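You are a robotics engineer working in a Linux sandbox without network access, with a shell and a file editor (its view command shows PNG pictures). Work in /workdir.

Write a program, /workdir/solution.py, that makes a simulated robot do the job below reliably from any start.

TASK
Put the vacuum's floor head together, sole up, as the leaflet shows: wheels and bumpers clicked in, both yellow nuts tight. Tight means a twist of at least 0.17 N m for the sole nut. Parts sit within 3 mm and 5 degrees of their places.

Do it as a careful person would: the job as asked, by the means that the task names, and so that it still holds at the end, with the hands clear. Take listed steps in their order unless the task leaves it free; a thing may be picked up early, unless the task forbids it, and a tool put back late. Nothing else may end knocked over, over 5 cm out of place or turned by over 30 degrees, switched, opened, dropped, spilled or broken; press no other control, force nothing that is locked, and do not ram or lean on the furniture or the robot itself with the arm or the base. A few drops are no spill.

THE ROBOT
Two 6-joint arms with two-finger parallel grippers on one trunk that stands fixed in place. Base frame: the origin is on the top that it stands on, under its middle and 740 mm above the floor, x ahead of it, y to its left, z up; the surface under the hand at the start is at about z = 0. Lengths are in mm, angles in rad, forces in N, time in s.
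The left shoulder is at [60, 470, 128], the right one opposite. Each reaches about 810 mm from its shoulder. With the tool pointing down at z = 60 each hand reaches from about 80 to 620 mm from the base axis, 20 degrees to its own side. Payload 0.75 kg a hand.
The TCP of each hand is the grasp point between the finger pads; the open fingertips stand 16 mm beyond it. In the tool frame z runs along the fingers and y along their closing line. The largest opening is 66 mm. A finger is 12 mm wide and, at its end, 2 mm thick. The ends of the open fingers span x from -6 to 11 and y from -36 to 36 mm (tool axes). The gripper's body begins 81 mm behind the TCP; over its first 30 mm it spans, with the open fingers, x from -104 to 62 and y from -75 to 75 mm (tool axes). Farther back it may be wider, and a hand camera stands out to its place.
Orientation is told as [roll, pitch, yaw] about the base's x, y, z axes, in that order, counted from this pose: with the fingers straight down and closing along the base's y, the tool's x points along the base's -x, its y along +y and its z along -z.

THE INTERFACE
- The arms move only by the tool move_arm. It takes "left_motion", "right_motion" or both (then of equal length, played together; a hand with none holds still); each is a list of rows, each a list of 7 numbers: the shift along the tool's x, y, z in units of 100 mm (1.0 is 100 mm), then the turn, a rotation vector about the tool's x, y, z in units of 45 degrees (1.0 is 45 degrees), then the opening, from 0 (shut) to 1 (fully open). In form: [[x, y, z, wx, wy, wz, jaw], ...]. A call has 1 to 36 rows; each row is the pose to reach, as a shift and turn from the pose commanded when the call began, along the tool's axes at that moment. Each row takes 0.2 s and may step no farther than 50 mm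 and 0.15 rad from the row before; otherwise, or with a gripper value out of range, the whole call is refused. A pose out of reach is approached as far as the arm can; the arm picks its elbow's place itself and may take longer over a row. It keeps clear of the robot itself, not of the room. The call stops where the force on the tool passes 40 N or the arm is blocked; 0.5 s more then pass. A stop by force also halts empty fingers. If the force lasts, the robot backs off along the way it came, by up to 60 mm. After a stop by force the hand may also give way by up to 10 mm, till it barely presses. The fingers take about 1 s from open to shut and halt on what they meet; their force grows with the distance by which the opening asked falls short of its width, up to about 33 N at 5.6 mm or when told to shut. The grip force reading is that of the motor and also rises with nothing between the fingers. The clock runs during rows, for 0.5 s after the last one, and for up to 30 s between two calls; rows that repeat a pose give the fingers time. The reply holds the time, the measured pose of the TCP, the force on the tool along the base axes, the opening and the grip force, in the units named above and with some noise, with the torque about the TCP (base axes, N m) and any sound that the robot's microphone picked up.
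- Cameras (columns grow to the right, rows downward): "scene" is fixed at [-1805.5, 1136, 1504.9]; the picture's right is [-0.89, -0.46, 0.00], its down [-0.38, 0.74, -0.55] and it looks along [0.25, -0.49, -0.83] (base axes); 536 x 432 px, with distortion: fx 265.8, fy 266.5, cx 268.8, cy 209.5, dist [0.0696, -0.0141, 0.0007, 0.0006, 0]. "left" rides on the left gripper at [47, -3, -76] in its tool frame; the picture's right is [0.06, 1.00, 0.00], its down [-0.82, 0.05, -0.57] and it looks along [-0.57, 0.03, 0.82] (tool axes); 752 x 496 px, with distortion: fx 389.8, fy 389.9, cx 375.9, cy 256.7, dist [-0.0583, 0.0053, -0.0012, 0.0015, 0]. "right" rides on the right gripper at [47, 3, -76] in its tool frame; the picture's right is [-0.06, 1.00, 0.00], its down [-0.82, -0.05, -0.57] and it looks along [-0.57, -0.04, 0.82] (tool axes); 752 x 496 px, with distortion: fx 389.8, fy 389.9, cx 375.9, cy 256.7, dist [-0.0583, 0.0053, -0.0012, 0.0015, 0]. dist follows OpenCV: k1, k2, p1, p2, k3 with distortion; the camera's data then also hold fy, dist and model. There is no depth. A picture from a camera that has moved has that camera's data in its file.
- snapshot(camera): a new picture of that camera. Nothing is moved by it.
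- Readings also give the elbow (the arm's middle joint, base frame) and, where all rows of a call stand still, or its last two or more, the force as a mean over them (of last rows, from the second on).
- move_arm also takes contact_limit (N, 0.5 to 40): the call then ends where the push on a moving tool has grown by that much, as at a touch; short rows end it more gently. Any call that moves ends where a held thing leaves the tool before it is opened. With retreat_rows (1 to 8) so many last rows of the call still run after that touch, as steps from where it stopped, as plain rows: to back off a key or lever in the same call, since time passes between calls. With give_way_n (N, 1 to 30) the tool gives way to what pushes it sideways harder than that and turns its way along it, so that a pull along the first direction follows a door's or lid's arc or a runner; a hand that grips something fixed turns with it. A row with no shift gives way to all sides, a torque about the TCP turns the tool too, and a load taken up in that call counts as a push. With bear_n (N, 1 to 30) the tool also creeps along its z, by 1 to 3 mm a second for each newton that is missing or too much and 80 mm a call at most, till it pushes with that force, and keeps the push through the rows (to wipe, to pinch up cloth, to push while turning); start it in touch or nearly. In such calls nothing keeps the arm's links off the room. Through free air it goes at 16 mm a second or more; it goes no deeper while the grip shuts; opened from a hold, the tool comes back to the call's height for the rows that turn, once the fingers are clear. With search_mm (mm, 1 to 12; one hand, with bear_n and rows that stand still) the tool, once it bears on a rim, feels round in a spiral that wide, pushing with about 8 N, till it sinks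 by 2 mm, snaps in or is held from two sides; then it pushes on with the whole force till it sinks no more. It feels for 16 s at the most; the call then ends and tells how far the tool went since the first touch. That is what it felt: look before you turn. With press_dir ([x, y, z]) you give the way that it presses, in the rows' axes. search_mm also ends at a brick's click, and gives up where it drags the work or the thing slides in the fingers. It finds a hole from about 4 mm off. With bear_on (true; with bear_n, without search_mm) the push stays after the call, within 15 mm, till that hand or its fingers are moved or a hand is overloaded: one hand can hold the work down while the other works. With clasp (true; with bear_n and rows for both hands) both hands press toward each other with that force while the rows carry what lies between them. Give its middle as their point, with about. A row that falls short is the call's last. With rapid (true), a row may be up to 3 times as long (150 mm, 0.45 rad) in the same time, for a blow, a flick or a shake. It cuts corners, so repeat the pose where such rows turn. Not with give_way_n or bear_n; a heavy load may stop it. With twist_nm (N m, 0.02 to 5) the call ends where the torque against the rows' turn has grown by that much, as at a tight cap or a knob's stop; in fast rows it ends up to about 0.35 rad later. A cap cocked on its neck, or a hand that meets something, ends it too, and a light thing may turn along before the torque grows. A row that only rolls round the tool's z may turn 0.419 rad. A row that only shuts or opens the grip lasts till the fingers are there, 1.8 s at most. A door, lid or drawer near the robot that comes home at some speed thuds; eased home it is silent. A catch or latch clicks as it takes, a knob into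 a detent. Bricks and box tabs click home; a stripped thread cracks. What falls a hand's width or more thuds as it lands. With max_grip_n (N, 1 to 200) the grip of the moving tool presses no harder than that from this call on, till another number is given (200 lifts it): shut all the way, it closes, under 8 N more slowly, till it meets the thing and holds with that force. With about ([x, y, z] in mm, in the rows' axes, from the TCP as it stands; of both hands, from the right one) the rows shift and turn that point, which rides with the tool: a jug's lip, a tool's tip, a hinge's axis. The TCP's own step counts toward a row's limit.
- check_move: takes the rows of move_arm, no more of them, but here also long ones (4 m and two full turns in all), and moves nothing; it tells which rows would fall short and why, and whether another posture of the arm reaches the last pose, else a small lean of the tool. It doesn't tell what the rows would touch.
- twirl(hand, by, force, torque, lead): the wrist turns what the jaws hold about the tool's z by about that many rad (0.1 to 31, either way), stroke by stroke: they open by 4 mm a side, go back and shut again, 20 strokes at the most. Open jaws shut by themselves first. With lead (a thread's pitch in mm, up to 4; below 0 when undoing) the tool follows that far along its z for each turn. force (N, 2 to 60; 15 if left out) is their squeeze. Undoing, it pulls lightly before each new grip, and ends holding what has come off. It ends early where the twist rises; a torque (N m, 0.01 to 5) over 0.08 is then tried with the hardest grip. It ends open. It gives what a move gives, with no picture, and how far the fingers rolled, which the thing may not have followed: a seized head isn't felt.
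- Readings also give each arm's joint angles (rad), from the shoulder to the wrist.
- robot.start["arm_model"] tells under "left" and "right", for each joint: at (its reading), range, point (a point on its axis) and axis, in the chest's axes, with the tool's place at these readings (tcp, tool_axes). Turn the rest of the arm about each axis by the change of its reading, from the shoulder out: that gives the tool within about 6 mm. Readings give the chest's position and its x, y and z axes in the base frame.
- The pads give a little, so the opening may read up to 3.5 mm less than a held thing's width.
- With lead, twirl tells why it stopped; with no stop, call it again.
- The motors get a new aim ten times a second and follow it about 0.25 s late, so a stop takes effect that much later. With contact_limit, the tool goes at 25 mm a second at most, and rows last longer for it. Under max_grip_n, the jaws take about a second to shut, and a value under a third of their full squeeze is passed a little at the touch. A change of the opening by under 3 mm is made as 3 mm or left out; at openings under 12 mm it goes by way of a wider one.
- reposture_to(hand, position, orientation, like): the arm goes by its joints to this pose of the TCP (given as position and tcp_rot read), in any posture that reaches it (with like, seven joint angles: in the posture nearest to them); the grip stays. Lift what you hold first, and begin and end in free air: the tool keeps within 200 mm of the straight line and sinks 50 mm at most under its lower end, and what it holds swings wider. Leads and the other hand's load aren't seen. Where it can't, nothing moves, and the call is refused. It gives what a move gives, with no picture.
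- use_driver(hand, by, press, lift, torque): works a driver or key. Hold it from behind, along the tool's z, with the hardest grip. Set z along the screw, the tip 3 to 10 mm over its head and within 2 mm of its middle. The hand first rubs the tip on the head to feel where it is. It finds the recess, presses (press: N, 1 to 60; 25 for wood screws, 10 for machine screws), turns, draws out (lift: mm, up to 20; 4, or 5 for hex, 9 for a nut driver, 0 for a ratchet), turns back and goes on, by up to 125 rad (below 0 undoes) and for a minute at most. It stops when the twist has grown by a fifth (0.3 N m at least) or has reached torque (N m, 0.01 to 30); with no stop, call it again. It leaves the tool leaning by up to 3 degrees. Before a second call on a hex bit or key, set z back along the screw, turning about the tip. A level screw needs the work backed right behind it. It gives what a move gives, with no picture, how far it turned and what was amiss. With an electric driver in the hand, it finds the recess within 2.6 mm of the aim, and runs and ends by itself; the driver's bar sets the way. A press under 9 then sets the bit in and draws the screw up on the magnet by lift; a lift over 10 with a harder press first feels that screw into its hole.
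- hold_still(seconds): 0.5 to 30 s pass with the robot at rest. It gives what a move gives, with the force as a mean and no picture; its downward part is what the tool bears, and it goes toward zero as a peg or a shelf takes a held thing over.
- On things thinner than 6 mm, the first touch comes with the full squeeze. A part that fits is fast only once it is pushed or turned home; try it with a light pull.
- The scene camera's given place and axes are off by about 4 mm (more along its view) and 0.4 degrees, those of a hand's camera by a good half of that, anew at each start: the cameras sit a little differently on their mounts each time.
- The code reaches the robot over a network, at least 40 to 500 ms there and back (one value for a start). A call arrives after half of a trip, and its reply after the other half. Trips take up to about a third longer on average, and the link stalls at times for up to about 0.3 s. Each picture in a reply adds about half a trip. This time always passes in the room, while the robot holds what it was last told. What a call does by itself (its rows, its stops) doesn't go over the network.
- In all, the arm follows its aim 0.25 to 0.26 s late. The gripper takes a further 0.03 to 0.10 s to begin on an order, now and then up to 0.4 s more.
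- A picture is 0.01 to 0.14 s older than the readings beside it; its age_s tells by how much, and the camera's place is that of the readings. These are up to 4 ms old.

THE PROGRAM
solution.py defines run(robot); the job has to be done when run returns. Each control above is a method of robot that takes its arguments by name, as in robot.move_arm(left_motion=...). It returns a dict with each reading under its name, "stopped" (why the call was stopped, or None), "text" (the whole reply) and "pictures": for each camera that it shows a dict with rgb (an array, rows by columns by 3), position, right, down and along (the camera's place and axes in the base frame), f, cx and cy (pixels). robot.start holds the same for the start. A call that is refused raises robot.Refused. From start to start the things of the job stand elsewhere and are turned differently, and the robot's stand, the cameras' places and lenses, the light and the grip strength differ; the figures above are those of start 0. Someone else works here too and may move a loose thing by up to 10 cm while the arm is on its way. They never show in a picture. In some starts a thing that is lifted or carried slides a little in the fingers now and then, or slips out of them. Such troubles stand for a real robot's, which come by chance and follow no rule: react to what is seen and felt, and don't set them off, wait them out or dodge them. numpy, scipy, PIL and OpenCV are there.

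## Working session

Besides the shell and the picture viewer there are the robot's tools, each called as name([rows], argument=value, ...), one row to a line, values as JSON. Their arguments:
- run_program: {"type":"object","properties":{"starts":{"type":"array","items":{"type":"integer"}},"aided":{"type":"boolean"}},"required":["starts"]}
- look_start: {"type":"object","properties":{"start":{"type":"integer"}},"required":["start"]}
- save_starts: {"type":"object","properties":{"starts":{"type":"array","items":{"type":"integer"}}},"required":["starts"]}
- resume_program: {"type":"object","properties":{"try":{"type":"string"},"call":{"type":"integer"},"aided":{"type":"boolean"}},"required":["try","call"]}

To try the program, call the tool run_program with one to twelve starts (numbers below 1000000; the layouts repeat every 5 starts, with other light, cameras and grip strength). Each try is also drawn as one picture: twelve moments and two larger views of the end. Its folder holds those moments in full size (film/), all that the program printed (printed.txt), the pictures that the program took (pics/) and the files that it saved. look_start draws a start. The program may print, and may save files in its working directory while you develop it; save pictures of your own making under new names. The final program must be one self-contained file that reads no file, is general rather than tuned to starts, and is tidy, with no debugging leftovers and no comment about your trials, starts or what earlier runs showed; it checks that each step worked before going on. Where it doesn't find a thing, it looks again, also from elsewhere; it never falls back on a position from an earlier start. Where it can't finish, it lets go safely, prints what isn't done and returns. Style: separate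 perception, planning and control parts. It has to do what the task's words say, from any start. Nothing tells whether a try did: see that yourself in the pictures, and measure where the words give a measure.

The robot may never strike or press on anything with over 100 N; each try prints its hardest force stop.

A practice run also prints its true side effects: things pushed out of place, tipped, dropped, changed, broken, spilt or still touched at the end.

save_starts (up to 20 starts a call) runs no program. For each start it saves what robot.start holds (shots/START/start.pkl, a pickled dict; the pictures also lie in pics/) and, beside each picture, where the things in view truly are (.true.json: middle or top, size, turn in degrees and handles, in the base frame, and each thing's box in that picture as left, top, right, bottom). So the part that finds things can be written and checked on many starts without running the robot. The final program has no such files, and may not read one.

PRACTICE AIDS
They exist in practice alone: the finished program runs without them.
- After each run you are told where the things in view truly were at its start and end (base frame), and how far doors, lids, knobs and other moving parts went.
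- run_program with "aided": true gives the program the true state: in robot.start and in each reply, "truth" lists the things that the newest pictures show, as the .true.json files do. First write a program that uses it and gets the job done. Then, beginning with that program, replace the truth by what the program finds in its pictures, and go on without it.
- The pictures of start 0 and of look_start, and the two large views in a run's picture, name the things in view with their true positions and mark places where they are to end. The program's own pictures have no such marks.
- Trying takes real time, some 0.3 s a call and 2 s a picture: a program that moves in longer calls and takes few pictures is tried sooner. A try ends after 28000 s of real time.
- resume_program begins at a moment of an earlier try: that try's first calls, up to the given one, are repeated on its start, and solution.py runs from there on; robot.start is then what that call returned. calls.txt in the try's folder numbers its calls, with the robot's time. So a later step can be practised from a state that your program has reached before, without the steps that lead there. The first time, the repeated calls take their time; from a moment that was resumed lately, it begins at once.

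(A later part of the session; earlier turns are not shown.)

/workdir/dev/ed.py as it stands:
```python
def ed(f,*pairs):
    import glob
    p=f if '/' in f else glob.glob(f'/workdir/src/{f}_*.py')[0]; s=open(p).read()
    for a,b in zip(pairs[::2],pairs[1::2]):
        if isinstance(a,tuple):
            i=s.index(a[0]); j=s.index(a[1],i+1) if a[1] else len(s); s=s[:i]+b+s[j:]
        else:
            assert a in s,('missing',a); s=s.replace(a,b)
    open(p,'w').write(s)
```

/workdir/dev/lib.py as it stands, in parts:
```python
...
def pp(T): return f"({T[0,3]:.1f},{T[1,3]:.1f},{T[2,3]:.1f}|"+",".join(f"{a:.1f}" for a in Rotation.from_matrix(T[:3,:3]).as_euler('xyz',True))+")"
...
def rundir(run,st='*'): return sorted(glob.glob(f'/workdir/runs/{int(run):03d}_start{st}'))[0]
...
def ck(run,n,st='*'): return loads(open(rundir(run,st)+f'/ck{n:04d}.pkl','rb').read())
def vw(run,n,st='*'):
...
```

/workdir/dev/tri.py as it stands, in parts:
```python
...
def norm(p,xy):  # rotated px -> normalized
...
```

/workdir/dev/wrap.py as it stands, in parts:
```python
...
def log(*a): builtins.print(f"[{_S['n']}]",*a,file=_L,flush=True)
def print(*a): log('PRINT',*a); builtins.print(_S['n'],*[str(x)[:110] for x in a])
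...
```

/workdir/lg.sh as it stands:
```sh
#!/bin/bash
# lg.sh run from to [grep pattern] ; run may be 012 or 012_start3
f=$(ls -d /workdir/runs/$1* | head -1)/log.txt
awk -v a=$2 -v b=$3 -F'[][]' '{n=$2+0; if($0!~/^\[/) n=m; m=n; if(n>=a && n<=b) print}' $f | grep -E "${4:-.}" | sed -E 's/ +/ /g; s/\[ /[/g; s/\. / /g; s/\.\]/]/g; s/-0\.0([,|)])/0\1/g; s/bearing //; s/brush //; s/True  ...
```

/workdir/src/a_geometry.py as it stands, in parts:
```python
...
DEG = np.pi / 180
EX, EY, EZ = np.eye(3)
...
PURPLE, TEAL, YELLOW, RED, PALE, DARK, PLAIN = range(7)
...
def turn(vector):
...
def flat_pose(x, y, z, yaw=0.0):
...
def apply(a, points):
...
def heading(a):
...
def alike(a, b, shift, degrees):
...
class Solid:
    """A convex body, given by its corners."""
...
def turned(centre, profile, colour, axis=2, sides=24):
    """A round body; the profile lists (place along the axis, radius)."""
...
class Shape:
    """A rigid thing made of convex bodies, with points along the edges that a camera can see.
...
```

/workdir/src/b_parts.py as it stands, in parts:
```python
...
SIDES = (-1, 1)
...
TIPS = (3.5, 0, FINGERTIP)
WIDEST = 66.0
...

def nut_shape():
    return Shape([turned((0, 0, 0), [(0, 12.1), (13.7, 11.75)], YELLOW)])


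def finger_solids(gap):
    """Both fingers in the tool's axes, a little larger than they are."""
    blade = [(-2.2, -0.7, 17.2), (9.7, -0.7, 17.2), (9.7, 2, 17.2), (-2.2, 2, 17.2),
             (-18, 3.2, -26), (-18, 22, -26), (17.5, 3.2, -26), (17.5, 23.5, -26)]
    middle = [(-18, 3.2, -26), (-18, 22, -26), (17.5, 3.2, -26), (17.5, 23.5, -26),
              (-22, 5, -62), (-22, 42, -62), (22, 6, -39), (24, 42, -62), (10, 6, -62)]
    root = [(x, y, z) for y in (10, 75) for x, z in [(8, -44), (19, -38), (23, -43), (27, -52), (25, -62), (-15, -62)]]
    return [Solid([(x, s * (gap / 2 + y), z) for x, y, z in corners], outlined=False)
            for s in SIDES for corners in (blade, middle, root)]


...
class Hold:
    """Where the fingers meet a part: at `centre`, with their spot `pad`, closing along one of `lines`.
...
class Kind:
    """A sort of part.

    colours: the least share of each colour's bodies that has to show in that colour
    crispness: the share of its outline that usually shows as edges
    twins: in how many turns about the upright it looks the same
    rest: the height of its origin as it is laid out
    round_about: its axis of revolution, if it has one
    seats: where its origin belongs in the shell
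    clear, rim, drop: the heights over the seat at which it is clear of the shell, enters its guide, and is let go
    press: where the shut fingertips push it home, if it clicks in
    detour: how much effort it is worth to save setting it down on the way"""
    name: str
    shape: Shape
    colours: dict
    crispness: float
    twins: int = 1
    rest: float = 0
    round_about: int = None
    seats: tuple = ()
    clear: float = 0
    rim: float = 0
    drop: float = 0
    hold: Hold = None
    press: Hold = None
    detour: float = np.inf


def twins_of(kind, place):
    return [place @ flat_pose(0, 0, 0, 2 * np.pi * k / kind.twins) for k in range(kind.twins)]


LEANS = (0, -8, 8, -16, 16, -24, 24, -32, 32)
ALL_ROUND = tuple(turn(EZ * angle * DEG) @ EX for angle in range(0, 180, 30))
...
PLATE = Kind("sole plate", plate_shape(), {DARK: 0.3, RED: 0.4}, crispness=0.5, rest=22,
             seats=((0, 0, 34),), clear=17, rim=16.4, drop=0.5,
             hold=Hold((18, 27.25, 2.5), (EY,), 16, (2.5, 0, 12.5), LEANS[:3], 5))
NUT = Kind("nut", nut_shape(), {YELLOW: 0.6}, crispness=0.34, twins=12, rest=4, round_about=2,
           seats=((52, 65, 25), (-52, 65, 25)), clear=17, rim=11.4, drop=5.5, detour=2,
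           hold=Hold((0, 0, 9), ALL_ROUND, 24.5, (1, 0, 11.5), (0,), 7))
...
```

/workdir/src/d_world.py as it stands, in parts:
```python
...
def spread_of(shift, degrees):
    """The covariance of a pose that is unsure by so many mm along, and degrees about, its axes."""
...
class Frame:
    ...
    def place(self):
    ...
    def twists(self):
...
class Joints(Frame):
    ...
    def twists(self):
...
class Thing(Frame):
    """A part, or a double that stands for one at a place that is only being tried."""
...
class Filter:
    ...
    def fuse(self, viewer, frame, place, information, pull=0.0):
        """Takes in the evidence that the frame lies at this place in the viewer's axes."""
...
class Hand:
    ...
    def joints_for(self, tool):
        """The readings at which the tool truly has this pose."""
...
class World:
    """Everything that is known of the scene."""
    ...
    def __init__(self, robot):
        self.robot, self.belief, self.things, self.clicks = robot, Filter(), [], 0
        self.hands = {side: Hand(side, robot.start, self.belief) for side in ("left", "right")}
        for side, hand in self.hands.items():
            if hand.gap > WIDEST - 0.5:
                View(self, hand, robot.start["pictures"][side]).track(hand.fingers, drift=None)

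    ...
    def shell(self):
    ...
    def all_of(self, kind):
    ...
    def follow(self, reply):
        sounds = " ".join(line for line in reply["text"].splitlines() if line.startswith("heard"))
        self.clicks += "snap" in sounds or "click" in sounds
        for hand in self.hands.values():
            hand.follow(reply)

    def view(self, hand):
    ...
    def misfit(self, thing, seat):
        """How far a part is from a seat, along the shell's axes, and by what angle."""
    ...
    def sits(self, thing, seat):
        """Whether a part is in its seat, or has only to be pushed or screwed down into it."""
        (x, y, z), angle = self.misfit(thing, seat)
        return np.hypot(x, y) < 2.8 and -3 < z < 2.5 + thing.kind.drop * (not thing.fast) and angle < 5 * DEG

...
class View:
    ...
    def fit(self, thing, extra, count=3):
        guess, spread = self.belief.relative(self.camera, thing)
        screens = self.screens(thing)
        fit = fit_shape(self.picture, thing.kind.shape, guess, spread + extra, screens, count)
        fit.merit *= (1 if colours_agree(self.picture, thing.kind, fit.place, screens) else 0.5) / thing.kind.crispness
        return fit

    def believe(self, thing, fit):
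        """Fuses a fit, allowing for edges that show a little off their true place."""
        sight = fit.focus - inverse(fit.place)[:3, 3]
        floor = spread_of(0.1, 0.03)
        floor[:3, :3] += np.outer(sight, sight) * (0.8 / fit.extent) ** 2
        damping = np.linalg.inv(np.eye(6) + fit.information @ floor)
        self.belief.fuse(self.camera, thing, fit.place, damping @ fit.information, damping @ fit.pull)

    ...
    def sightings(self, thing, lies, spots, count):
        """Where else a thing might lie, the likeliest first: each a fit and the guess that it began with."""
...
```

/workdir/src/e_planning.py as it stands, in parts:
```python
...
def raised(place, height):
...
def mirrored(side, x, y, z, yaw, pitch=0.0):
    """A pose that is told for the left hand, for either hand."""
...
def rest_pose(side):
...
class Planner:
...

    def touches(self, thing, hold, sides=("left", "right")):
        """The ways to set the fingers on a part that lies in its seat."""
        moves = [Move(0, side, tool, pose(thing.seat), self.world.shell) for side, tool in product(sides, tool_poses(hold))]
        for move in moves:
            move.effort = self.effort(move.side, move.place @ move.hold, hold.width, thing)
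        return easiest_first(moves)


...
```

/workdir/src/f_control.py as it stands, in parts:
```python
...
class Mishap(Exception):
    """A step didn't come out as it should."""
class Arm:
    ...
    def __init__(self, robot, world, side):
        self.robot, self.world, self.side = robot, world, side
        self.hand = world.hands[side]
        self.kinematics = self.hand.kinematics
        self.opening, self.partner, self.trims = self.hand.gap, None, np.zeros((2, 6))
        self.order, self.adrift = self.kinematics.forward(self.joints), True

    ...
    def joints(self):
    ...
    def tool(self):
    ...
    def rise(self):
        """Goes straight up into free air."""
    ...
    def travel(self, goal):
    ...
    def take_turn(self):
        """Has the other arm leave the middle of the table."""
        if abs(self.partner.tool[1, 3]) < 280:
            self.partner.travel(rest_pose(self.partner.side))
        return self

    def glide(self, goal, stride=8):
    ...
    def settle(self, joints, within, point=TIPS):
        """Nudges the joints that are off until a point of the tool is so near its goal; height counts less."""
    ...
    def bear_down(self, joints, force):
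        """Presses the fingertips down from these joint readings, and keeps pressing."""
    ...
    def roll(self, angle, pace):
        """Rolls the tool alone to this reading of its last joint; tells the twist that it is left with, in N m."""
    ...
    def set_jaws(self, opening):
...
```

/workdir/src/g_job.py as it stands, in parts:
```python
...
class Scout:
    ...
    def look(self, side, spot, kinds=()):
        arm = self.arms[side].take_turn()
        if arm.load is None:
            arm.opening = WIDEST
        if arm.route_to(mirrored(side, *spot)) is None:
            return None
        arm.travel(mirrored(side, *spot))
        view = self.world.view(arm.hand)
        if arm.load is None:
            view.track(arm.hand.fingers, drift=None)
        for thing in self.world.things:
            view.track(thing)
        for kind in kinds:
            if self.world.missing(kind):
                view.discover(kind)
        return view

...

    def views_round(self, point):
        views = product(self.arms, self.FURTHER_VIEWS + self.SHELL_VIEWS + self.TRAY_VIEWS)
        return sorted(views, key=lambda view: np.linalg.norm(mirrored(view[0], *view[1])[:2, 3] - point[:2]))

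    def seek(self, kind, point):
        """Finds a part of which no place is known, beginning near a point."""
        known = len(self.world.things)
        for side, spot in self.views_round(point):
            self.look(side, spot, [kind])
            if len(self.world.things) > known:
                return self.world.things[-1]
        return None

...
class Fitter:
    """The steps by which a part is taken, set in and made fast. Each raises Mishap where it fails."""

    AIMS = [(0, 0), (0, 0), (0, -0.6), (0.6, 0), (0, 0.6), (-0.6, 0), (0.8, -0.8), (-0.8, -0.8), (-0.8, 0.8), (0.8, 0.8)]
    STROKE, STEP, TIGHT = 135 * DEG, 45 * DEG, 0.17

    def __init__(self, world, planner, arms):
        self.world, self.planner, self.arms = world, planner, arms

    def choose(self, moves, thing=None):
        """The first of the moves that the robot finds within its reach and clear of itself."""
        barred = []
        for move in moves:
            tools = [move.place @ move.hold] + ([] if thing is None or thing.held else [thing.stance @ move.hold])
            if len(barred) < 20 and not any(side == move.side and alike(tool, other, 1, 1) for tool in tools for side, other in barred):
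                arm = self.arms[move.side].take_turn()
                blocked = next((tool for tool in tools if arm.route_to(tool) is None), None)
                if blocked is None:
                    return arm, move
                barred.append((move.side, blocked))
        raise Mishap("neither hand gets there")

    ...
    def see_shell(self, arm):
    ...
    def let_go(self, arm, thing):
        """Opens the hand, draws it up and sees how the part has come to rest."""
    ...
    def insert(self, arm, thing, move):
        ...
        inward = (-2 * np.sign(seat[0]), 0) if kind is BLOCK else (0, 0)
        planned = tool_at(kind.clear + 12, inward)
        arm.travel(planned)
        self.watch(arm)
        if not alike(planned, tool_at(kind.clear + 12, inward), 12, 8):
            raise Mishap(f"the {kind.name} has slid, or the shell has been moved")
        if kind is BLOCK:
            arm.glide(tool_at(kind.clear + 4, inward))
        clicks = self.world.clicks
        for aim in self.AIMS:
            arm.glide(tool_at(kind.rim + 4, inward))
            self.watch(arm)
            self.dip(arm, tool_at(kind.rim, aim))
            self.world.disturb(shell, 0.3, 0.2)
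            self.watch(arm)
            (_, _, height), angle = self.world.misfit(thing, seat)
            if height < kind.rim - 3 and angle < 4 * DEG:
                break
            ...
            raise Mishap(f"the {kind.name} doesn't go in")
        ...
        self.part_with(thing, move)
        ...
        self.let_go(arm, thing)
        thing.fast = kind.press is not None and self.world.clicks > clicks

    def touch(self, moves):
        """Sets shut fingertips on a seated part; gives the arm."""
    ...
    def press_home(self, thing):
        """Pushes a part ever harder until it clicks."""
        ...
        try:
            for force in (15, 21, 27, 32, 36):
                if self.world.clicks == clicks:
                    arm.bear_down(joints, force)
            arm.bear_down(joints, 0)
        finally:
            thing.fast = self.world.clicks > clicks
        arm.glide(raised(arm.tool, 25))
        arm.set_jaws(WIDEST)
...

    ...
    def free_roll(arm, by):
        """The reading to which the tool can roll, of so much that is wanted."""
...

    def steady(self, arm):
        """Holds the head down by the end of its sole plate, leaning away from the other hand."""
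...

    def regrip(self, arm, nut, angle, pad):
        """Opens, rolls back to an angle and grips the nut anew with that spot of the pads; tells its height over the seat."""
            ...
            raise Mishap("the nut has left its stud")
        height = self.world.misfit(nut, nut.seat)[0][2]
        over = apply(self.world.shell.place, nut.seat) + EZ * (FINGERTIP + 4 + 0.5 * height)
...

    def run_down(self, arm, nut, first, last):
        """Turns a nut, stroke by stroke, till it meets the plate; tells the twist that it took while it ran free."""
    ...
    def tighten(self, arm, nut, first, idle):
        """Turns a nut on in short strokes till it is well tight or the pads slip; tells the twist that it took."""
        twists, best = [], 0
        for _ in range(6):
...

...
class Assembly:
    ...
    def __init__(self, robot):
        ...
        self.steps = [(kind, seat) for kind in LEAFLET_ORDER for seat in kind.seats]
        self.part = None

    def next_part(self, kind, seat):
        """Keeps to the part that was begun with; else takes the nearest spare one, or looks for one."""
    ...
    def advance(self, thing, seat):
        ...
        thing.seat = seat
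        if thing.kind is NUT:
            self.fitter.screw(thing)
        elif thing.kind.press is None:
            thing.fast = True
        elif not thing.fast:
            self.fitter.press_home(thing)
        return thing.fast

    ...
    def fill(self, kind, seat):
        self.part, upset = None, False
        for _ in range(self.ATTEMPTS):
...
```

```bash
cd /workdir; head -20 src/a_geometry.py; cat > /tmp/e.py <<'E'
exec(open('/workdir/dev/ed.py').read())
ed('b',('def nut_shape','def finger_solids'),'''def nut_shape():
    rib = np.array([(x, s * y, z) for s in SIDES
                    for x, y, z in [(9, 2.1, 0), (12.45, 1.6, 0), (12.45, 1.6, 12), (11.65, 1.45, 13.2), (9, 2.1, 13.2)]])
    return Shape([turned((0, 0, 0), [(0, 11.45), (12, 11.45), (13.2, 10.7)], YELLOW),
                  *(Solid(rib @ turn(EZ * angle * DEG), YELLOW) for angle in range(0, 360, 30))])


''','{YELLOW: 0.6}, crispness=0.34','{YELLOW: 0.6}, crispness=0.37',
'''    detour: float = np.inf
''','''    detour: float = np.inf

    @property
    def spin(self):
        """The spread of its turn about the upright, where that is neither known nor of any use."""
        return np.diag(np.eye(6)[5] * (self.round_about == 2) * (10 * DEG) ** 2)
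''')
ed('d','guess, spread + extra, screens, count)','guess, spread + extra + thing.kind.spin, screens, count)',
'floor = spread_of(0.1, 0.03)','floor = spread_of(0.1, 0.03) + 100 * thing.kind.spin',
('        return np.hypot(x, y) < 2.8','    def put'),'''        return (np.hypot(x, y) < 2.8 and -3 < z < 2.5 + thing.kind.drop * (not thing.fast)
                and angle < max(5 * DEG, 2.8 / thing.kind.shape.radius))

    def centre(self, nut):
        """Takes a nut to stand upright on its stud, which shows its height the more exactly."""
        upright = flat_pose(*nut.seat[:2], nut.local[2, 3], heading(nut.local))
        self.belief.fuse(self.shell, nut, upright, np.linalg.inv(spread_of((0.3, 0.3, 100), (0.5, 0.5, 100))))

''')
ed('f','self.hand.gap, None, np.zeros((2, 6))','min(self.hand.gap, WIDEST), None, np.zeros((2, 6))')
ed('g',('        arm = self.arms[side].take_turn()','        view = self.world.view(arm.hand)'),'''        arm = self.arms[side]
        if arm.load is None:
            arm.opening = WIDEST
        try:
            arm.take_turn().travel(mirrored(side, *spot))
        except Mishap:
            return None
''',
('    def views_round','    def seek'),'''    def views_round(self, point):
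        """The views of the empty hands, the nearer ones first, with few changes of hand."""
        sides = sorted((side for side, arm in self.arms.items() if arm.load is None), reverse=bool(point[1] < 0))
        views = product(sides, self.SHELL_VIEWS + self.TRAY_VIEWS + self.FURTHER_VIEWS)
        return sorted(views, key=lambda view: np.linalg.norm(mirrored(view[0], *view[1])[:2, 3] - point[:2]) // 120)

''',
'''        clicks = self.world.clicks
        for aim''','''        for aim''',
'''        thing.fast = kind.press is not None and self.world.clicks > clicks
''','',
('''        try:
            for force''','        arm.glide(raised(arm.tool, 25))'),'''        for force in (15, 21, 27, 32, 36):
            if self.world.clicks == clicks:
                arm.bear_down(joints, force)
        arm.bear_down(joints, 0)
''',
'''        height = self.world.misfit(nut''','''        self.world.centre(nut)
        height = self.world.misfit(nut''',
'''        self.part = None

    def next''','''        self.part, self.clicks = None, 0

    def next''',
('        elif thing.kind.press is None:','        return thing.fast'),'''        else:
            if thing.kind.press is not None and self.world.clicks == self.clicks:
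                self.fitter.press_home(thing)
            thing.fast = thing.kind.press is None or self.world.clicks > self.clicks
''',
'self.part, upset = None, False','self.part, self.clicks, upset = None, self.world.clicks, False')
E
python3 /tmp/e.py; python3 build.py; cat > /tmp/t.py <<'E'
exec(open('/workdir/dev/lib.py').read())
for f in sorted(glob.glob(rundir(22,2)+'/v00[0-2]*.pkl')):
    n=int(f[-8:-4]); v=vw(22,n,2); W=v.world
    W.things=[t for t in W.things if t.kind is not NUT]
    t0=time.time(); s=v.sightings(Thing(NUT,None,None),[flat_pose(0,0,4)],World.BENCH,9)
    print(n,[(round(f.merit,2),pp(v.camera.place@f.place)) for f,p in s],round(time.time()-t0,1))
E
python3 /tmp/t.py; ./lg.sh 022_start2 0 30 'discover nut'
```

```text
from dataclasses import dataclass
from functools import cached_property
from itertools import product

import cv2
import numpy as np
from numpy.lib.stride_tricks import sliding_window_view
from scipy.spatial import ConvexHull
from scipy.spatial.distance import cdist
from scipy.spatial.transform import Rotation


# ======================================================================================
# Geometry: poses are 4 x 4 matrices, lengths are in mm
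# ======================================================================================

DEG = np.pi / 180
EX, EY, EZ = np.eye(3)
FINGERS_DOWN = np.diag([-1.0, 1.0, -1.0])
PURPLE, TEAL, YELLOW, RED, PALE, DARK, PLAIN = range(7)
0 [] 0.0
8 [] 0.0
12 [] 0.0
16 [] 0.0
20 [(np.float64(0.95), '(146.0,-331.9,3.2|-0.2,-0.1,13.9)'), (np.float64(0.9), '(227.1,-335.3,2.6|-0.2,-0.3,10.8)')] 0.3
24 [(np.float64(0.93), '(145.0,-334.4,2.8|-0.4,-0.0,13.0)'), (np.float64(0.89), '(225.3,-338.1,2.8|0.4,-0.2,-6.2)')] 0.3
28 [(np.float64(0.92), '(144.3,-334.9,2.9|-0.0,0.2,12.9)'), (np.float64(0.81), '(225.5,-339.0,4.7|0.3,-0.8,-3.2)')] 0.3
[20] discover nut [1.38, 1.53] ['(144.7,-333.8,3.6|-0.5,0.2,-2.2)', '(225.3,-337.4,3.4|0.1,-0.4,1.9)'] 0.2s
```

```bash
cd /workdir; sed -i 's/{YELLOW: 0.6}, crispness=0.37/{YELLOW: 0.6}, crispness=0.32/' src/b_parts.py; python3 build.py
```

```text
(no output)
```

run_program(starts=[1,3], aided=true)

```text
start 1: the program ran to its end; ended at 1420 s after 852 calls; force stops 0; side effects: none; picture: runs/023_start1/film.png
truly, at the start (base frame, mm): floor head shell middle [171.0, 28.0, 18.0], turned -96.0 degrees; brush roll middle [141.0, 233.0, 26.0], turned 1.0 degrees; sole plate middle [137.0, -230.0, 19.0], turned 7.0 degrees; rubber bumper middle [249.0, 315.0, 16.0], turned -89.0 degrees; floor head leaflet middle [447.0, 14.0, 133.0], turned -94.0 degrees; yellow tea towel middle [454.0, 401.0, 28.0], its own corners [[438.0, 371.0, 1.0], [396.0, 317.0, 8.0], [480.0, 339.0, 1.0], [473.0, 569.0, 1.0]], 21% lying open; sole plate tray middle [139.0, -248.0, 11.0], turned -83.0 degrees; brush roll tray middle [140.0, 278.0, 15.0], turned -89.0 degrees; orange t-shirt middle [424.0, -354.0, 35.0], its own corners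 (two of the hem, then the upper outer ends) [[322.0, -374.0, 2.0], [415.0, -390.0, 2.0], [498.0, -423.0, 3.0], [388.0, -259.0, 1.0]], the middle of its top edge [527.0, -322.0, 9.0], 23% lying open
truly, at the end (base frame, mm): floor head shell middle [151.0, 30.0, 18.0], turned -100.0 degrees; brush roll middle [115.0, 35.0, 22.0], turned -100.0 degrees; sole plate middle [139.0, 33.0, 31.0], turned -100.0 degrees; rear wheel middle [199.0, 133.0, 25.0], turned -99.0 degrees; rear wheel middle [162.0, -82.0, 25.0], turned 80.0 degrees; sole nut middle [189.0, 77.0, 32.0], turned 4.0 degrees; sole nut middle [172.0, -26.0, 32.0], turned -12.0 degrees; rubber bumper middle [96.0, 146.0, 20.0], turned -99.0 degrees; brush roll tray middle [139.0, 278.0, 15.0], turned -89.0 degrees; sole plate tray middle [139.0, -248.0, 11.0], turned -83.0 degrees; orange t-shirt middle [424.0, -354.0, 35.0], its own corners (two of the hem, then the upper outer ends) [[322.0, -374.0, 2.0], [415.0, -390.0, 2.0], [498.0, -423.0, 3.0], [388.0, -259.0, 1.0]], the middle of its top edge [527.0, -322.0, 9.0], 23% lying open; yellow tea towel middle [454.0, 401.0, 28.0], its own corners [[438.0, 371.0, 1.0], [396.0, 317.0, 8.0], [480.0, 339.0, 1.0], [473.0, 569.0, 1.0]], 21% lying open; floor head leaflet middle [447.0, 14.0, 133.0], turned -94.0 degrees
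309 Trying again, as the bumper has been moved.
601 The nut took a twist of 0.21 N m.
842 The nut took a twist of 0.23 N m.
852 Not done: []

start 3: the program ran to its end; ended at 1329 s after 725 calls; force stops 0; side effects: none; picture: runs/023_start3/film.png
truly, at the start (base frame, mm): floor head shell middle [206.0, 28.0, 18.0], turned -103.0 degrees; brush roll middle [127.0, 235.0, 26.0], turned -1.0 degrees; sole plate middle [157.0, -241.0, 19.0], turned -7.0 degrees; rubber bumper middle [239.0, 312.0, 16.0], turned -91.0 degrees; floor head leaflet middle [447.0, 3.0, 133.0], turned -87.0 degrees; yellow tea towel middle [454.0, 401.0, 28.0], its own corners [[438.0, 371.0, 1.0], [396.0, 317.0, 8.0], [480.0, 339.0, 1.0], [473.0, 569.0, 1.0]], 21% lying open; brush roll tray middle [129.0, 280.0, 15.0], turned -91.0 degrees; sole plate tray middle [155.0, -260.0, 11.0], turned -97.0 degrees; orange t-shirt middle [424.0, -354.0, 35.0], its own corners (two of the hem, then the upper outer ends) [[322.0, -374.0, 2.0], [415.0, -390.0, 2.0], [498.0, -423.0, 3.0], [388.0, -259.0, 1.0]], the middle of its top edge [527.0, -322.0, 9.0], 23% lying open
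truly, at the end (base frame, mm): floor head shell middle [192.0, 27.0, 18.0], turned -107.0 degrees; bearing block middle [189.0, 140.0, 19.0], turned -107.0 degrees; brush roll middle [158.0, 38.0, 22.0], turned -107.0 degrees; sole plate middle [180.0, 31.0, 31.0], turned -107.0 degrees; rear wheel middle [252.0, 122.0, 25.0], turned -107.0 degrees; rear wheel middle [188.0, -86.0, 25.0], turned 73.0 degrees; sole nut middle [235.0, 68.0, 32.0], turned 8.0 degrees; rubber bumper middle [91.0, -52.0, 20.0], turned -107.0 degrees; sole nut middle [205.0, -32.0, 32.0], turned 33.0 degrees; rubber bumper middle [152.0, 149.0, 20.0], turned -107.0 degrees; sole plate tray middle [155.0, -260.0, 11.0], turned -97.0 degrees; brush roll tray middle [128.0, 280.0, 15.0], turned -91.0 degrees; orange t-shirt middle [424.0, -354.0, 35.0], its own corners (two of the hem, then the upper outer ends) [[322.0, -374.0, 2.0], [415.0, -390.0, 2.0], [498.0, -423.0, 3.0], [388.0, -259.0, 1.0]], the middle of its top edge [527.0, -322.0, 9.0], 23% lying open; yellow tea towel middle [454.0, 401.0, 28.0], its own corners [[438.0, 371.0, 1.0], [396.0, 317.0, 8.0], [480.0, 339.0, 1.0], [473.0, 569.0, 1.0]], 21% lying open; floor head leaflet middle [447.0, 3.0, 133.0], turned -87.0 degrees
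498 The nut took a twist of 0.26 N m.
715 The nut took a twist of 0.28 N m.
725 Not done: []
```

```bash
cd /workdir; cp -r src src_023; ./lg.sh 023_start1 0 2000 'FIT|RESULT|PRINT|END|TABLE' 90; ./lg.sh 023_start1 420 601 'twist' 120
```

```text
[40] === FIT block (-107, 0, 4) real 147s [-0.25 0.09 0.09 0.36 -0.13 2.24] [-0.06 0.11 0.
[73] RESULT block [0 0.2 0.1] 0.6
[73] === FIT block (107, 0, 4) real 198s [-0.25 0.05 0.21 0.34 -0.26 2.2 ] [-0.06 0.12 0.0
[109] RESULT block [-0.6 -0.3 -0 ] 0.4
[109] === FIT roll (0, 0, 22) real 256s [-0.23 0.03 0.27 0.36 -0.35 2.22] [-0.07 0.13 -0 0
[137] RESULT roll [1 -1.1 -0.5] 0.1
[137] === FIT wheel (109, 65, 25) real 297s [-0.24 0.04 0.24 0.37 -0.32 2.2 ] [-0.08 0.13 
[205] RESULT wheel [0.1 -0.2 -0.3] 0.3
[205] === FIT wheel (-109, 65, 25) real 385s [-0.22 0.06 0.2 0.34 -0.3 2.2 ] [-0.06 0.07 0
[259] RESULT wheel [-0.1 -0.2 -0.3] 0.4
[259] === FIT bumper (-105, -37.8, 8) real 454s [-0.22 0.05 0.2 0.37 -0.31 2.22] [-0.08 0.
[302] RESULT bumper [0.1 -0.2 0.3] 0.8
[302] === FIT bumper (105, -37.8, 8) real 512s [-0.23 0.04 0.19 0.36 -0.29 2.19] [-0.07 0.
[309] PRINT Trying again, as the bumper has been moved.
[357] RESULT bumper [0.2 0 0.1] 0.8
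[357] === FIT sole plate (0, 0, 34) real 585s [-0.25 0.04 0.23 0.36 -0.34 2.2 ] [-0.08 0.0
[390] RESULT sole plate [-0.4 0.1 0.2] 1.4
[390] === FIT nut (52, 65, 25) real 638s [-0.24 0.05 0.23 0.36 -0.33 2.2 ] [-0.09 0.06 0.0
[601] PRINT The nut took a twist of 0.21 N m.
[607] RESULT nut [-0 -0 0.3] 0.0
[607] === FIT nut (-52, 65, 25) real 1163s [-0.24 0.05 0.24 0.36 -0.34 2.2 ] [-0.12 0.04 0
[611] choose right 2.24 (0.5,0.9,20.5|-180.0,0.0,-120.0) (270.0,0.0,0|0.0,0.0,0.0) TABLE
[842] PRINT The nut took a twist of 0.23 N m.
[848] RESULT nut [0 0 0.4] 0.1
[852] PRINT Not done: []
[852] END real 1954s cpu 210s
[421] twist 0.05 at 125 gap 23.2 ([170.0, 31.0, 18.0], -96.0) ([194.0, -23.0, 37.0], -17.0)
[450] twist 0.01 at -32 gap 23.6 ([170.0, 32.0, 18.0], -96.0) ([194.0, -23.0, 37.0], -63.0)
[451] twist 0.02 at 13 gap 23.6 ([170.0, 32.0, 18.0], -96.0) ([193.0, -23.0, 37.0], -109.0)
[452] twist 0.06 at 58 gap 23.6 ([170.0, 32.0, 18.0], -96.0) ([193.0, -23.0, 37.0], -154.0)
[461] twist 0.01 at -32 gap 23.9 ([170.0, 32.0, 18.0], -96.0) ([193.0, -22.0, 37.0], 162.0)
[462] twist 0.03 at 13 gap 23.9 ([170.0, 32.0, 18.0], -96.0) ([193.0, -23.0, 37.0], 117.0)
[463] twist 0.01 at 58 gap 23.9 ([169.0, 32.0, 18.0], -96.0) ([193.0, -23.0, 37.0], 72.0)
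[469] twist 0.07 at 58 gap 23.0 ([169.0, 32.0, 18.0], -96.0) ([193.0, -23.0, 36.0], -60.0)
[477] twist 0.01 at 58 gap 22.9 ([168.0, 32.0, 18.0], -97.0) ([191.0, -23.0, 36.0], 163.0)
[484] twist 0.04 at 58 gap 23.6 ([168.0, 32.0, 18.0], -97.0) ([191.0, -23.0, 36.0], 28.0)
[492] twist 0.06 at 58 gap 23.9 ([167.0, 32.0, 18.0], -97.0) ([189.0, -23.0, 35.0], -106.0)
[498] twist 0.06 at 58 gap 23.6 ([166.0, 32.0, 18.0], -98.0) ([189.0, -23.0, 35.0], 119.0)
[505] twist 0.09 at 58 gap 23.0 ([166.0, 32.0, 18.0], -98.0) ([188.0, -24.0, 34.0], -16.0)
[510] twist 0.06 at 58 gap 23.8 ([166.0, 32.0, 18.0], -98.0) ([188.0, -23.0, 34.0], -151.0)
[518] twist 0.08 at 58 gap 23.9 ([165.0, 32.0, 18.0], -98.0) ([187.0, -23.0, 34.0], 74.0)
[525] twist 0.06 at 58 gap 23.6 ([165.0, 32.0, 18.0], -98.0) ([187.0, -23.0, 33.0], -61.0)
[531] twist 0.10 at 58 gap 23.2 ([164.0, 32.0, 18.0], -98.0) ([186.0, -24.0, 33.0], 165.0)
[537] twist 0.02 at -32 gap 23.8 ([164.0, 32.0, 18.0], -98.0) ([186.0, -23.0, 33.0], 119.0)
[538] twist 0.04 at 13 gap 23.8 ([164.0, 32.0, 18.0], -98.0) ([186.0, -24.0, 33.0], 74.0)
[539] twist 0.05 at 58 gap 23.8 ([164.0, 32.0, 18.0], -98.0) ([186.0, -24.0, 33.0], 29.0)
[546] twist 0.02 at -32 gap 23.9 ([164.0, 32.0, 18.0], -99.0) ([185.0, -24.0, 32.0], -17.0)
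[547] twist 0.01 at 13 gap 23.9 ([164.0, 32.0, 18.0], -99.0) ([185.0, -24.0, 32.0], -62.0)
[548] twist 0.04 at 58 gap 23.9 ([164.0, 32.0, 18.0], -99.0) ([185.0, -24.0, 32.0], -107.0)
[556] twist 0.04 at -32 gap 23.6 ([163.0, 32.0, 18.0], -99.0) ([184.0, -24.0, 32.0], -151.0)
[557] twist 0.05 at 13 gap 23.6 ([163.0, 32.0, 18.0], -99.0) ([184.0, -24.0, 32.0], 164.0)
[558] twist 0.09 at 58 gap 23.6 ([163.0, 32.0, 18.0], -99.0) ([184.0, -24.0, 32.0], 119.0)
[566] twist 0.12 at -32 gap 22.9 ([162.0, 32.0, 18.0], -100.0) ([182.0, -25.0, 32.0], 75.0)
[567] twist 0.26 at 12 gap 22.9 ([161.0, 31.0, 18.0], -100.0) ([181.0, -25.0, 32.0], 32.0)
[574] twist 0.16 at -72 gap 23.6 ([161.0, 32.0, 18.0], -100.0) ([181.0, -25.0, 32.0], 31.0)
[575] twist 0.12 at -65 gap 23.2 ([160.0, 31.0, 18.0], -100.0) ([180.0, -25.0, 32.0], 31.0)
[576] twist 0.17 at -60 gap 23.2 ([160.0, 31.0, 18.0], -100.0) ([180.0, -25.0, 32.0], 28.0)
[577] twist 0.20 at -54 gap 23.2 ([160.0, 31.0, 18.0], -100.0) ([180.0, -25.0, 32.0], 23.0)
[578] twist 0.23 at -48 gap 23.2 ([159.0, 31.0, 18.0], -101.0) ([179.0, -25.0, 32.0], 18.0)
[584] twist 0.23 at -72 gap 23.6 ([159.0, 31.0, 18.0], -101.0) ([178.0, -26.0, 32.0], 13.0)
[585] twist 0.26 at -66 gap 23.8 ([158.0, 31.0, 18.0], -101.0) ([177.0, -26.0, 32.0], 8.0)
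[586] twist 0.27 at -60 gap 23.8 ([158.0, 31.0, 18.0], -101.0) ([176.0, -26.0, 32.0], 2.0)
[587] twist 0.21 at -54 gap 23.6 ([157.0, 31.0, 18.0], -102.0) ([176.0, -26.0, 32.0], -4.0)
[588] twist 0.23 at -48 gap 23.8 ([157.0, 31.0, 18.0], -102.0) ([175.0, -26.0, 32.0], -9.0)
[597] twist 0.24 at -72 gap 23.9 ([157.0, 31.0, 18.0], -102.0) ([175.0, -26.0, 32.0], -9.0)
[598] twist 0.17 at -66 gap 23.6 ([157.0, 31.0, 18.0], -102.0) ([175.0, -26.0, 32.0], -10.0)
[599] twist 0.05 at -59 gap 23.2 ([156.0, 31.0, 18.0], -102.0) ([174.0, -26.0, 32.0], -10.0)
[600] twist 0.27 at -54 gap 23.2 ([156.0, 31.0, 18.0], -102.0) ([174.0, -27.0, 32.0], -11.0)
[601] twist 0.31 at -48 gap 23.2 ([156.0, 31.0, 18.0], -102.0) ([173.0, -27.0, 32.0], -15.0)
[601] PRINT The nut took a twist of 0.21 N m.
```

```bash
cd /workdir; cat > dev/tw.py <<'E'
import sys,re,glob
for r in sys.argv[1:]:
  for d in sorted(glob.glob(f'/workdir/runs/{r}*')):
    L=[];last=0
    for l in open(d+'/log.txt'):
        m=re.match(r'\[(\d+)\] twist (\S+) at (\S+) gap (\S+)(.*)',l)
        if m:
            y=re.findall(r'\], (\S+?)\)',m[5]); n=int(m[1])
            L.append(('| ' if n>last+1 else '')+f"{float(m[2])*100:.0f}"+(f"@{(float(y[0])-float(y[1]))%360:.0f}" if len(y)>1 else '')); last=n
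        if 'took a twist' in l: print(d[-10:],' '.join(L[-26:]),l[-11:].strip()); L=[]
E
python3 dev/tw.py 023; ./lg.sh 023_start1 422 449 . 150; ./lg.sh 023_start1 588 607 'move|track' 150
```

```text
023_start1 | 2@143 4@188 5@233 | 2@278 1@323 4@8 | 4@52 5@97 9@142 | 12@185 26@228 | 16@229 12@229 17@232 20@237 23@241 | 23@246 26@251 27@257 21@262 23@267 | 24@267 17@268 5@268 27@269 31@273 0.21 N m.
023_start1 3@325 11@10 | 9@54 9@100 8@145 | 17@189 | 12@194 11@200 11@206 19@212 27@217 | 17@223 27@229 18@235 31@240 32@246 | 16@246 23@247 24@247 30@250 34@255 | 27@256 21@256 25@256 12@257 32@256 0.23 N m.
023_start3 | 8@245 | 1@20 | 2@155 | 2@289 | -0@64 | 3@199 | 10@333 | 7@108 | 10@152 10@196 11@241 | 6@286 7@331 11@16 | 4@62 6@106 6@150 | 19@188 | 14@189 16@191 19@196 19@201 23@206 | 30@209 29@215 35@220 0.26 N m.
023_start3 3@61 3@105 | 12@150 12@195 10@240 | 11@284 9@329 10@14 | 16@58 6@103 4@148 | 18@193 | 19@198 20@203 22@209 26@214 27@220 | 33@223 33@229 34@234 29@236 22@236 | 20@236 33@237 37@240 38@245 0.28 N m.
[422] move r 2 t=728 [194.6 -22.8 52.6] F [0 -1 0] Tz -0.07 gap 31.1 0.1 
[423] move r 9 t=730 [195.5 -22.9 82 ] F [0 -2 -2] Tz -0.01 gap 31.1 0.0 
[424] move r 2 t=732 [195.6 -22.8 82.2] F [0 1 -2] Tz 0.01 gap 66.1 0.1 
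[425] track shell [1.06, 1.06] (133.0,34.6,0|-0.1,0,-96.0) d [-0.47 -0.06 -0.56 0.03 0.03 0.04]
[425] track nut [1.28, 1.3] (52.0,65.1,31.0|-0.7,0.2,119.3) d [0.29 0.04 0.45 -0.33 -0.06 -0.67]
[425] options [0 0 0 0 0.01 0.02]
[426] choose right 0.0 (-1.0,0.0,20.5|180.0,0.0,0.0) (52.0,65.0,25.0|0.0,0.0,0.0) seat
[428] move r 19 t=738 [231.4 -319.3 172.7] F [-1 -2 -1] Tz 0.0 gap 66.1 0.0 
[428] options [0.45 0.65]
[429] choose left 0.45 (-109.2,0.0,23.3|180.0,16.0,180.0) (0.0,0.0,34.0|0.0,0.0,0.0) seat
[431] move l 13 t=741 [145.3 142.2 80.3] F [-1 -1 -2] Tz 0.06 gap 65.5 0.0 
[432] track shell [0.9, 0.9] (133.3,34.7,0|-0.1,0,-96.1) d [-0.35 -0.17 -0.11 -0.28 0.06 -0.24]
[433] move l 2 t=744 [145.2 142.3 80.5] F [-1 2 -3] Tz 0.12 gap 0.0 16.8 
[434] move l 7 t=746 [145.9 141.8 63.5] F [-1 -0 -2] Tz 0.03 gap 0.0 16.7 
[435] move l 6 t=747 [146.9 142.9 58 ] F [-1 -1 -4] Tz 0.05 gap 0.0 16.9 
[436] move l 7 t=749 [146.7 143.4 57.8] F [2 -12 9] Tz -0.04 gap 0.0 16.7 
[438] move r 14 t=753 [191.9 -23.9 81.8] F [-2 -9 -4] Tz -0.01 gap 66.1 0.1 
[439] track shell [1.23, 1.25] (133.3,34.9,0|-0.1,0,-96.1) d [-0.38 -0.44 0.23 -0.11 -0.05 0.11]
[440] move r 7 t=756 [192.9 -20.3 68.3] F [-1 -3 -2] Tz -0.01 gap 31.0 0.1 
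[441] move r 7 t=758 [193.8 -20.4 50.2] F [-1 -1 -3] Tz 0.01 gap 31.0 0.0 
[444] move r 2 t=759 [194 -20.5 50.3] F [2 6 -1] Tz -0.04 gap 31.0 0.2 
[445] move r 5 t=760 [194.3 -20.4 50.5] F [0 1 -1] Tz -0.02 gap 31.0 0.0 
[446] track shell [1.02, 1.02] (133.2,35.1,0|-0.1,0,-96.1) d [-0.57 -0.06 -0.59 0.1 0.02 0 ]
[446] track nut [1.34, 1.41] (52.0,65.0,31.3|-0.3,0.1,119.6) d [-0.06 0.14 0.35 0.39 -0.07 0.31]
[447] move r 4 t=763 [192.4 -20.1 49.9] F [-1 -3 -1] Tz 0.06 gap 31.0 0.1 
[447] nudge [0.4 -0.15 0.48 -0.28 -0.64 0.51] -> [-0 0.16 -0.13 0.12 0.2 0.02]
[448] move r 2 t=764 [192 -20.1 49.9] F [-0 3 -1] Tz 0.02 gap 23.6 32.9 
[449] move r 7 t=766 [192 -20 49.9] F [0 1 3] Tz 0.01 gap 23.6 33.1 
[588] move r 5 t=976 [172.1 -21.2 46.6] F [-2 -5 0] Tz 0.25 gap 23.8 32.4 
[589] move r 2 t=977 [173.4 -21.4 46.7] F [-2 -5 -4] Tz 0.0 gap 31.7 0.0 
[590] move r 4 t=979 [173.3 -21.7 47.5] F [-0 -1 -0] Tz 0.05 gap 31.7 0.1 
[591] track shell [0.75, 0.96] (120.5,38.0,0.0|-0.1,0,-101.9) d [0.2 -2.76 0.12 0.03 -0.02 -1.26]
[591] track nut [1.31, 1.39] (52.0,65.0,25.5|0.0,0.0,120.1) d [-0.03 -0.01 -0.14 0.03 -0.02 0.19]
[592] move r 4 t=981 [170.9 -20.7 46.5] F [3 13 0] Tz -0.05 gap 31.7 0.1 
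[593] move r 4 t=983 [171.8 -22.4 47.6] F [1 4 1] Tz 0.0 gap 31.7 0.1 
[594] move r 4 t=984 [169.9 -21.1 47.8] F [2 7 1] Tz -0.05 gap 31.7 0.0 
[595] move r 4 t=986 [171 -21.5 47.7] F [0 5 1] Tz 0.0 gap 31.7 0.0 
[596] move r 2 t=987 [170.9 -22 47.7] F [-2 -6 1] Tz 0.0 gap 23.9 33.1 
[597] move r 4 t=988 [170.9 -21.8 47.7] F [1 9 1] Tz 0.25 gap 23.9 32.8 
[598] move r 5 t=990 [170.8 -21.6 47.7] F [-0 2 -0] Tz 0.18 gap 23.6 33.0 
[599] move r 4 t=991 [169.9 -21.8 47.7] F [1 6 2] Tz 0.08 gap 23.2 33.3 
[600] move r 5 t=993 [170.1 -21.8 47.8] F [0 4 -0] Tz 0.31 gap 23.2 32.6 
[601] move r 5 t=994 [170.1 -21.7 47.8] F [-2 -1 -0] Tz 0.36 gap 23.2 33.5 
[602] move r 2 t=995 [170.6 -21.8 47.7] F [-0 -2 -1] Tz 0.06 gap 31.1 0.0 
[603] move r 9 t=998 [171.2 -28.7 62.9] F [1 2 -9] Tz 0.05 gap 31.1 0.1 
[604] move r 2 t=999 [171.2 -28.5 62.9] F [1 2 -10] Tz 0.12 gap 66.1 0.0 
[605] track shell [1.01, 1.03] (119.7,38.0,0.0|-0.1,0,-102.4) d [0.49 -0.95 -0.16 0.05 -0.2 -0.47]
[605] track nut [1.43, 1.42] (52.0,65.0,25.3|0.0,0,120.2) d [-0.17 -0.05 -0.25 0.05 -0.11 0.1 ]
[606] move l 7 t=1002 [146.3 145.3 59.2] F [-0 1 1] Tz -0.06 gap 0.0 16.7 
[607] move l 8 t=1004 [145.9 144.6 81.4] F [0 -3 1] Tz -0.11 gap 0.0 17.0 
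```

```bash
cd /workdir
cat > /tmp/e.py <<'E'
exec(open('/workdir/dev/ed.py').read())
ed('a','from dataclasses','from contextlib import suppress\nfrom dataclasses')
ed('f','if abs(self.partner.tool[1, 3]) < 280:','if not alike(self.partner.tool, rest_pose(self.partner.side), 30, 20):')
ed('d','''        self.clicks += "snap" in sounds or "click" in sounds
''','''        self.clicks += "snap" in sounds or "click" in sounds
        self.cracked |= "crack" in sounds
''','self.robot, self.belief, self.things, self.clicks = robot, Filter(), [], 0','self.robot, self.belief, self.things = robot, Filter(), []\n        self.clicks, self.cracked = 0, False')
ed('e','''    def touches(self''','''    def side_of(self, seat):
        """The hand at whose end of the shell a seat lies."""
        where = apply(self.world.shell.place, [seat, np.multiply(seat, (-1, 1, 1))])
        return "left" if where[0, 1] > where[1, 1] else "right"

    def steadyings(self, end):
        """The ways to hold down one end of the sole plate, leaning outward with the hand's short side turned inward."""
        plate, = self.world.all_of(PLATE)
        hold = Hold((112 * end, 0, 6.5), ALL_ROUND[2:5], 0, TIPS, (-18, 18))
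        moves = [move for move in self.touches(plate, hold, [self.side_of(hold.centre)]) if (end * move.hold[0, [0, 2]] < 0).all()]
        return sorted(moves, key=lambda move: move.effort + abs(move.hold[1, 0]))

    def touches(self''')
ed('g',('    def steady','    def regrip'),'',
('        twists, best = [], 0','# ======================================================================================\n# The job'),'''        twists, bests = [], [0, 0]
        for _ in range(7):
            self.regrip(arm, nut, first, 3.0)
            gap, best = arm.hand.gap, bests[-1]
            for step in range(1, 6):
                twists.append(arm.roll(first + step * 6 * DEG, 3 * DEG) - idle)
                best = max(best, sum(twists[-3:]) / 3)
                if best > self.WELL_TIGHT or arm.hand.gap < gap - 1:
                    break
            if best > self.WELL_TIGHT or self.TIGHT < best < bests[-2] + 0.015:
                break
            bests.append(best)
        return best

    def screw(self, nut):
        """Screws a nut tight with one hand while the other one holds the head down by its far end."""
        helper = self.touch(self.planner.steadyings(-np.sign(nut.seat[0])))
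        helper.bear_down(helper.joints, 12)
        arm, move = self.choose(self.planner.touches(nut, NUT.hold, [helper.partner.side]), alone=False)
        arm.opening = WIDEST
        arm.travel(raised(move.place @ move.hold, 35))
        self.see_shell(arm)
        arm.opening = NUT.hold.width + NUT.hold.play
        arm.glide(raised(move.place @ move.hold, 22))
        arm.settle(arm.hand.joints_for(raised(move.place @ move.hold, 22)), 1.0)
        arm.glide(raised(move.place @ move.hold, 4))
        middle, first, last = arm.joints[5], self.free_roll(arm, -self.STROKE), self.free_roll(arm, self.STROKE)
        first = max(first, min(middle - self.STROKE / 2, last - self.STROKE))
        if last - first < self.STROKE / 3:
            raise Mishap("the hand has no room to turn the nut")
        idle = self.run_down(arm, nut, first, min(last, first + self.STROKE))
        twist = self.tighten(arm, nut, first, idle)
        nut.fast = twist > self.TIGHT
        print(f"The nut took a twist of {twist:.2f} N m.")
        arm.set_jaws(NUT.hold.width + NUT.hold.play)
        arm.roll(middle, 0.4)
        helper.bear_down(helper.joints, 0)
        helper.rise()
        self.let_go(arm, nut)


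''',
'STROKE, STEP, TIGHT = 135 * DEG, 45 * DEG, 0.17','STROKE, TIGHT, WELL_TIGHT = 135 * DEG, 0.185, 0.27',
'def choose(self, moves, thing=None):','def choose(self, moves, thing=None, alone=True):',
'arm = self.arms[move.side].take_turn()','arm = self.arms[move.side].take_turn() if alone else self.arms[move.side]',
'''        if thing.kind is NUT:
            self.fitter.screw(thing)
        else:
''','''        if thing.kind is NUT and not thing.fast:
            self.fitter.screw(thing)
        elif not thing.fast:
''')
E
python3 /tmp/e.py; python3 build.py; cat > /tmp/t.py <<'E'
exec(open('/workdir/dev/lib.py').read())
J=ck(23,607,1); W=J.world
for x,y,yaw in [(120,35,-103),(170,35,-103),(120,-10,-78),(170,-10,-78),(110,30,-115),(200,60,-90),(200,-60,-90)]:
    W.shell.local=flat_pose(x,y,0,yaw*DEG)
    print(x,y,yaw,[[(m.side[0],round(float(m.effort),1),round(float(m.hold[1,0]),1)) for m in J.planner.steadyings(e)] for e in (-1,1)])
E
python3 /tmp/t.py
```

```text
120 35 -103 [[('l', 0.7, -0.0), ('l', 0.7, -0.5)], [('r', 1.0, 0.0), ('r', 0.7, 0.5), ('r', 0.8, -0.5)]]
170 35 -103 [[('l', 0.7, -0.0), ('l', 0.6, -0.5)], [('r', 0.7, 0.5), ('r', 0.7, -0.5)]]
120 -10 -78 [[('l', 1.1, -0.0), ('l', 0.7, 0.5), ('l', 0.8, -0.5)], [('r', 0.7, 0.0), ('r', 0.7, -0.5), ('r', 1.6, 0.5)]]
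170 -10 -78 [[('l', 0.7, 0.5), ('l', 0.7, -0.5)], [('r', 0.7, 0.0), ('r', 0.6, -0.5)]]
110 30 -115 [[('l', 0.7, -0.0), ('l', 0.6, -0.5), ('l', 0.8, 0.5)], []]
200 60 -90 [[('l', 0.7, -0.0), ('l', 0.7, -0.5), ('l', 1.4, 0.5)], [('r', 0.8, 0.0), ('r', 0.7, -0.5), ('r', 0.8, 0.5)]]
200 -60 -90 [[('l', 0.8, -0.0), ('l', 0.7, -0.5), ('l', 0.8, 0.5)], [('r', 0.7, 0.0), ('r', 0.7, -0.5), ('r', 1.6, 0.5)]]
```

```bash
cd /workdir; sed -i 's/Hold((112 \* end, 0, 6.5)/Hold((112 * end, 18, 6.5)/' src/e_planning.py; python3 /tmp/t.py | cut -c1-150 | sed -n 5p; python3 build.py
```

```text
110 30 -115 [[('l', 0.7, -0.0), ('l', 0.6, -0.5), ('l', 0.8, 0.5)], [('r', 0.7, 0.5), ('r', 1.4, -0.5)]]
```

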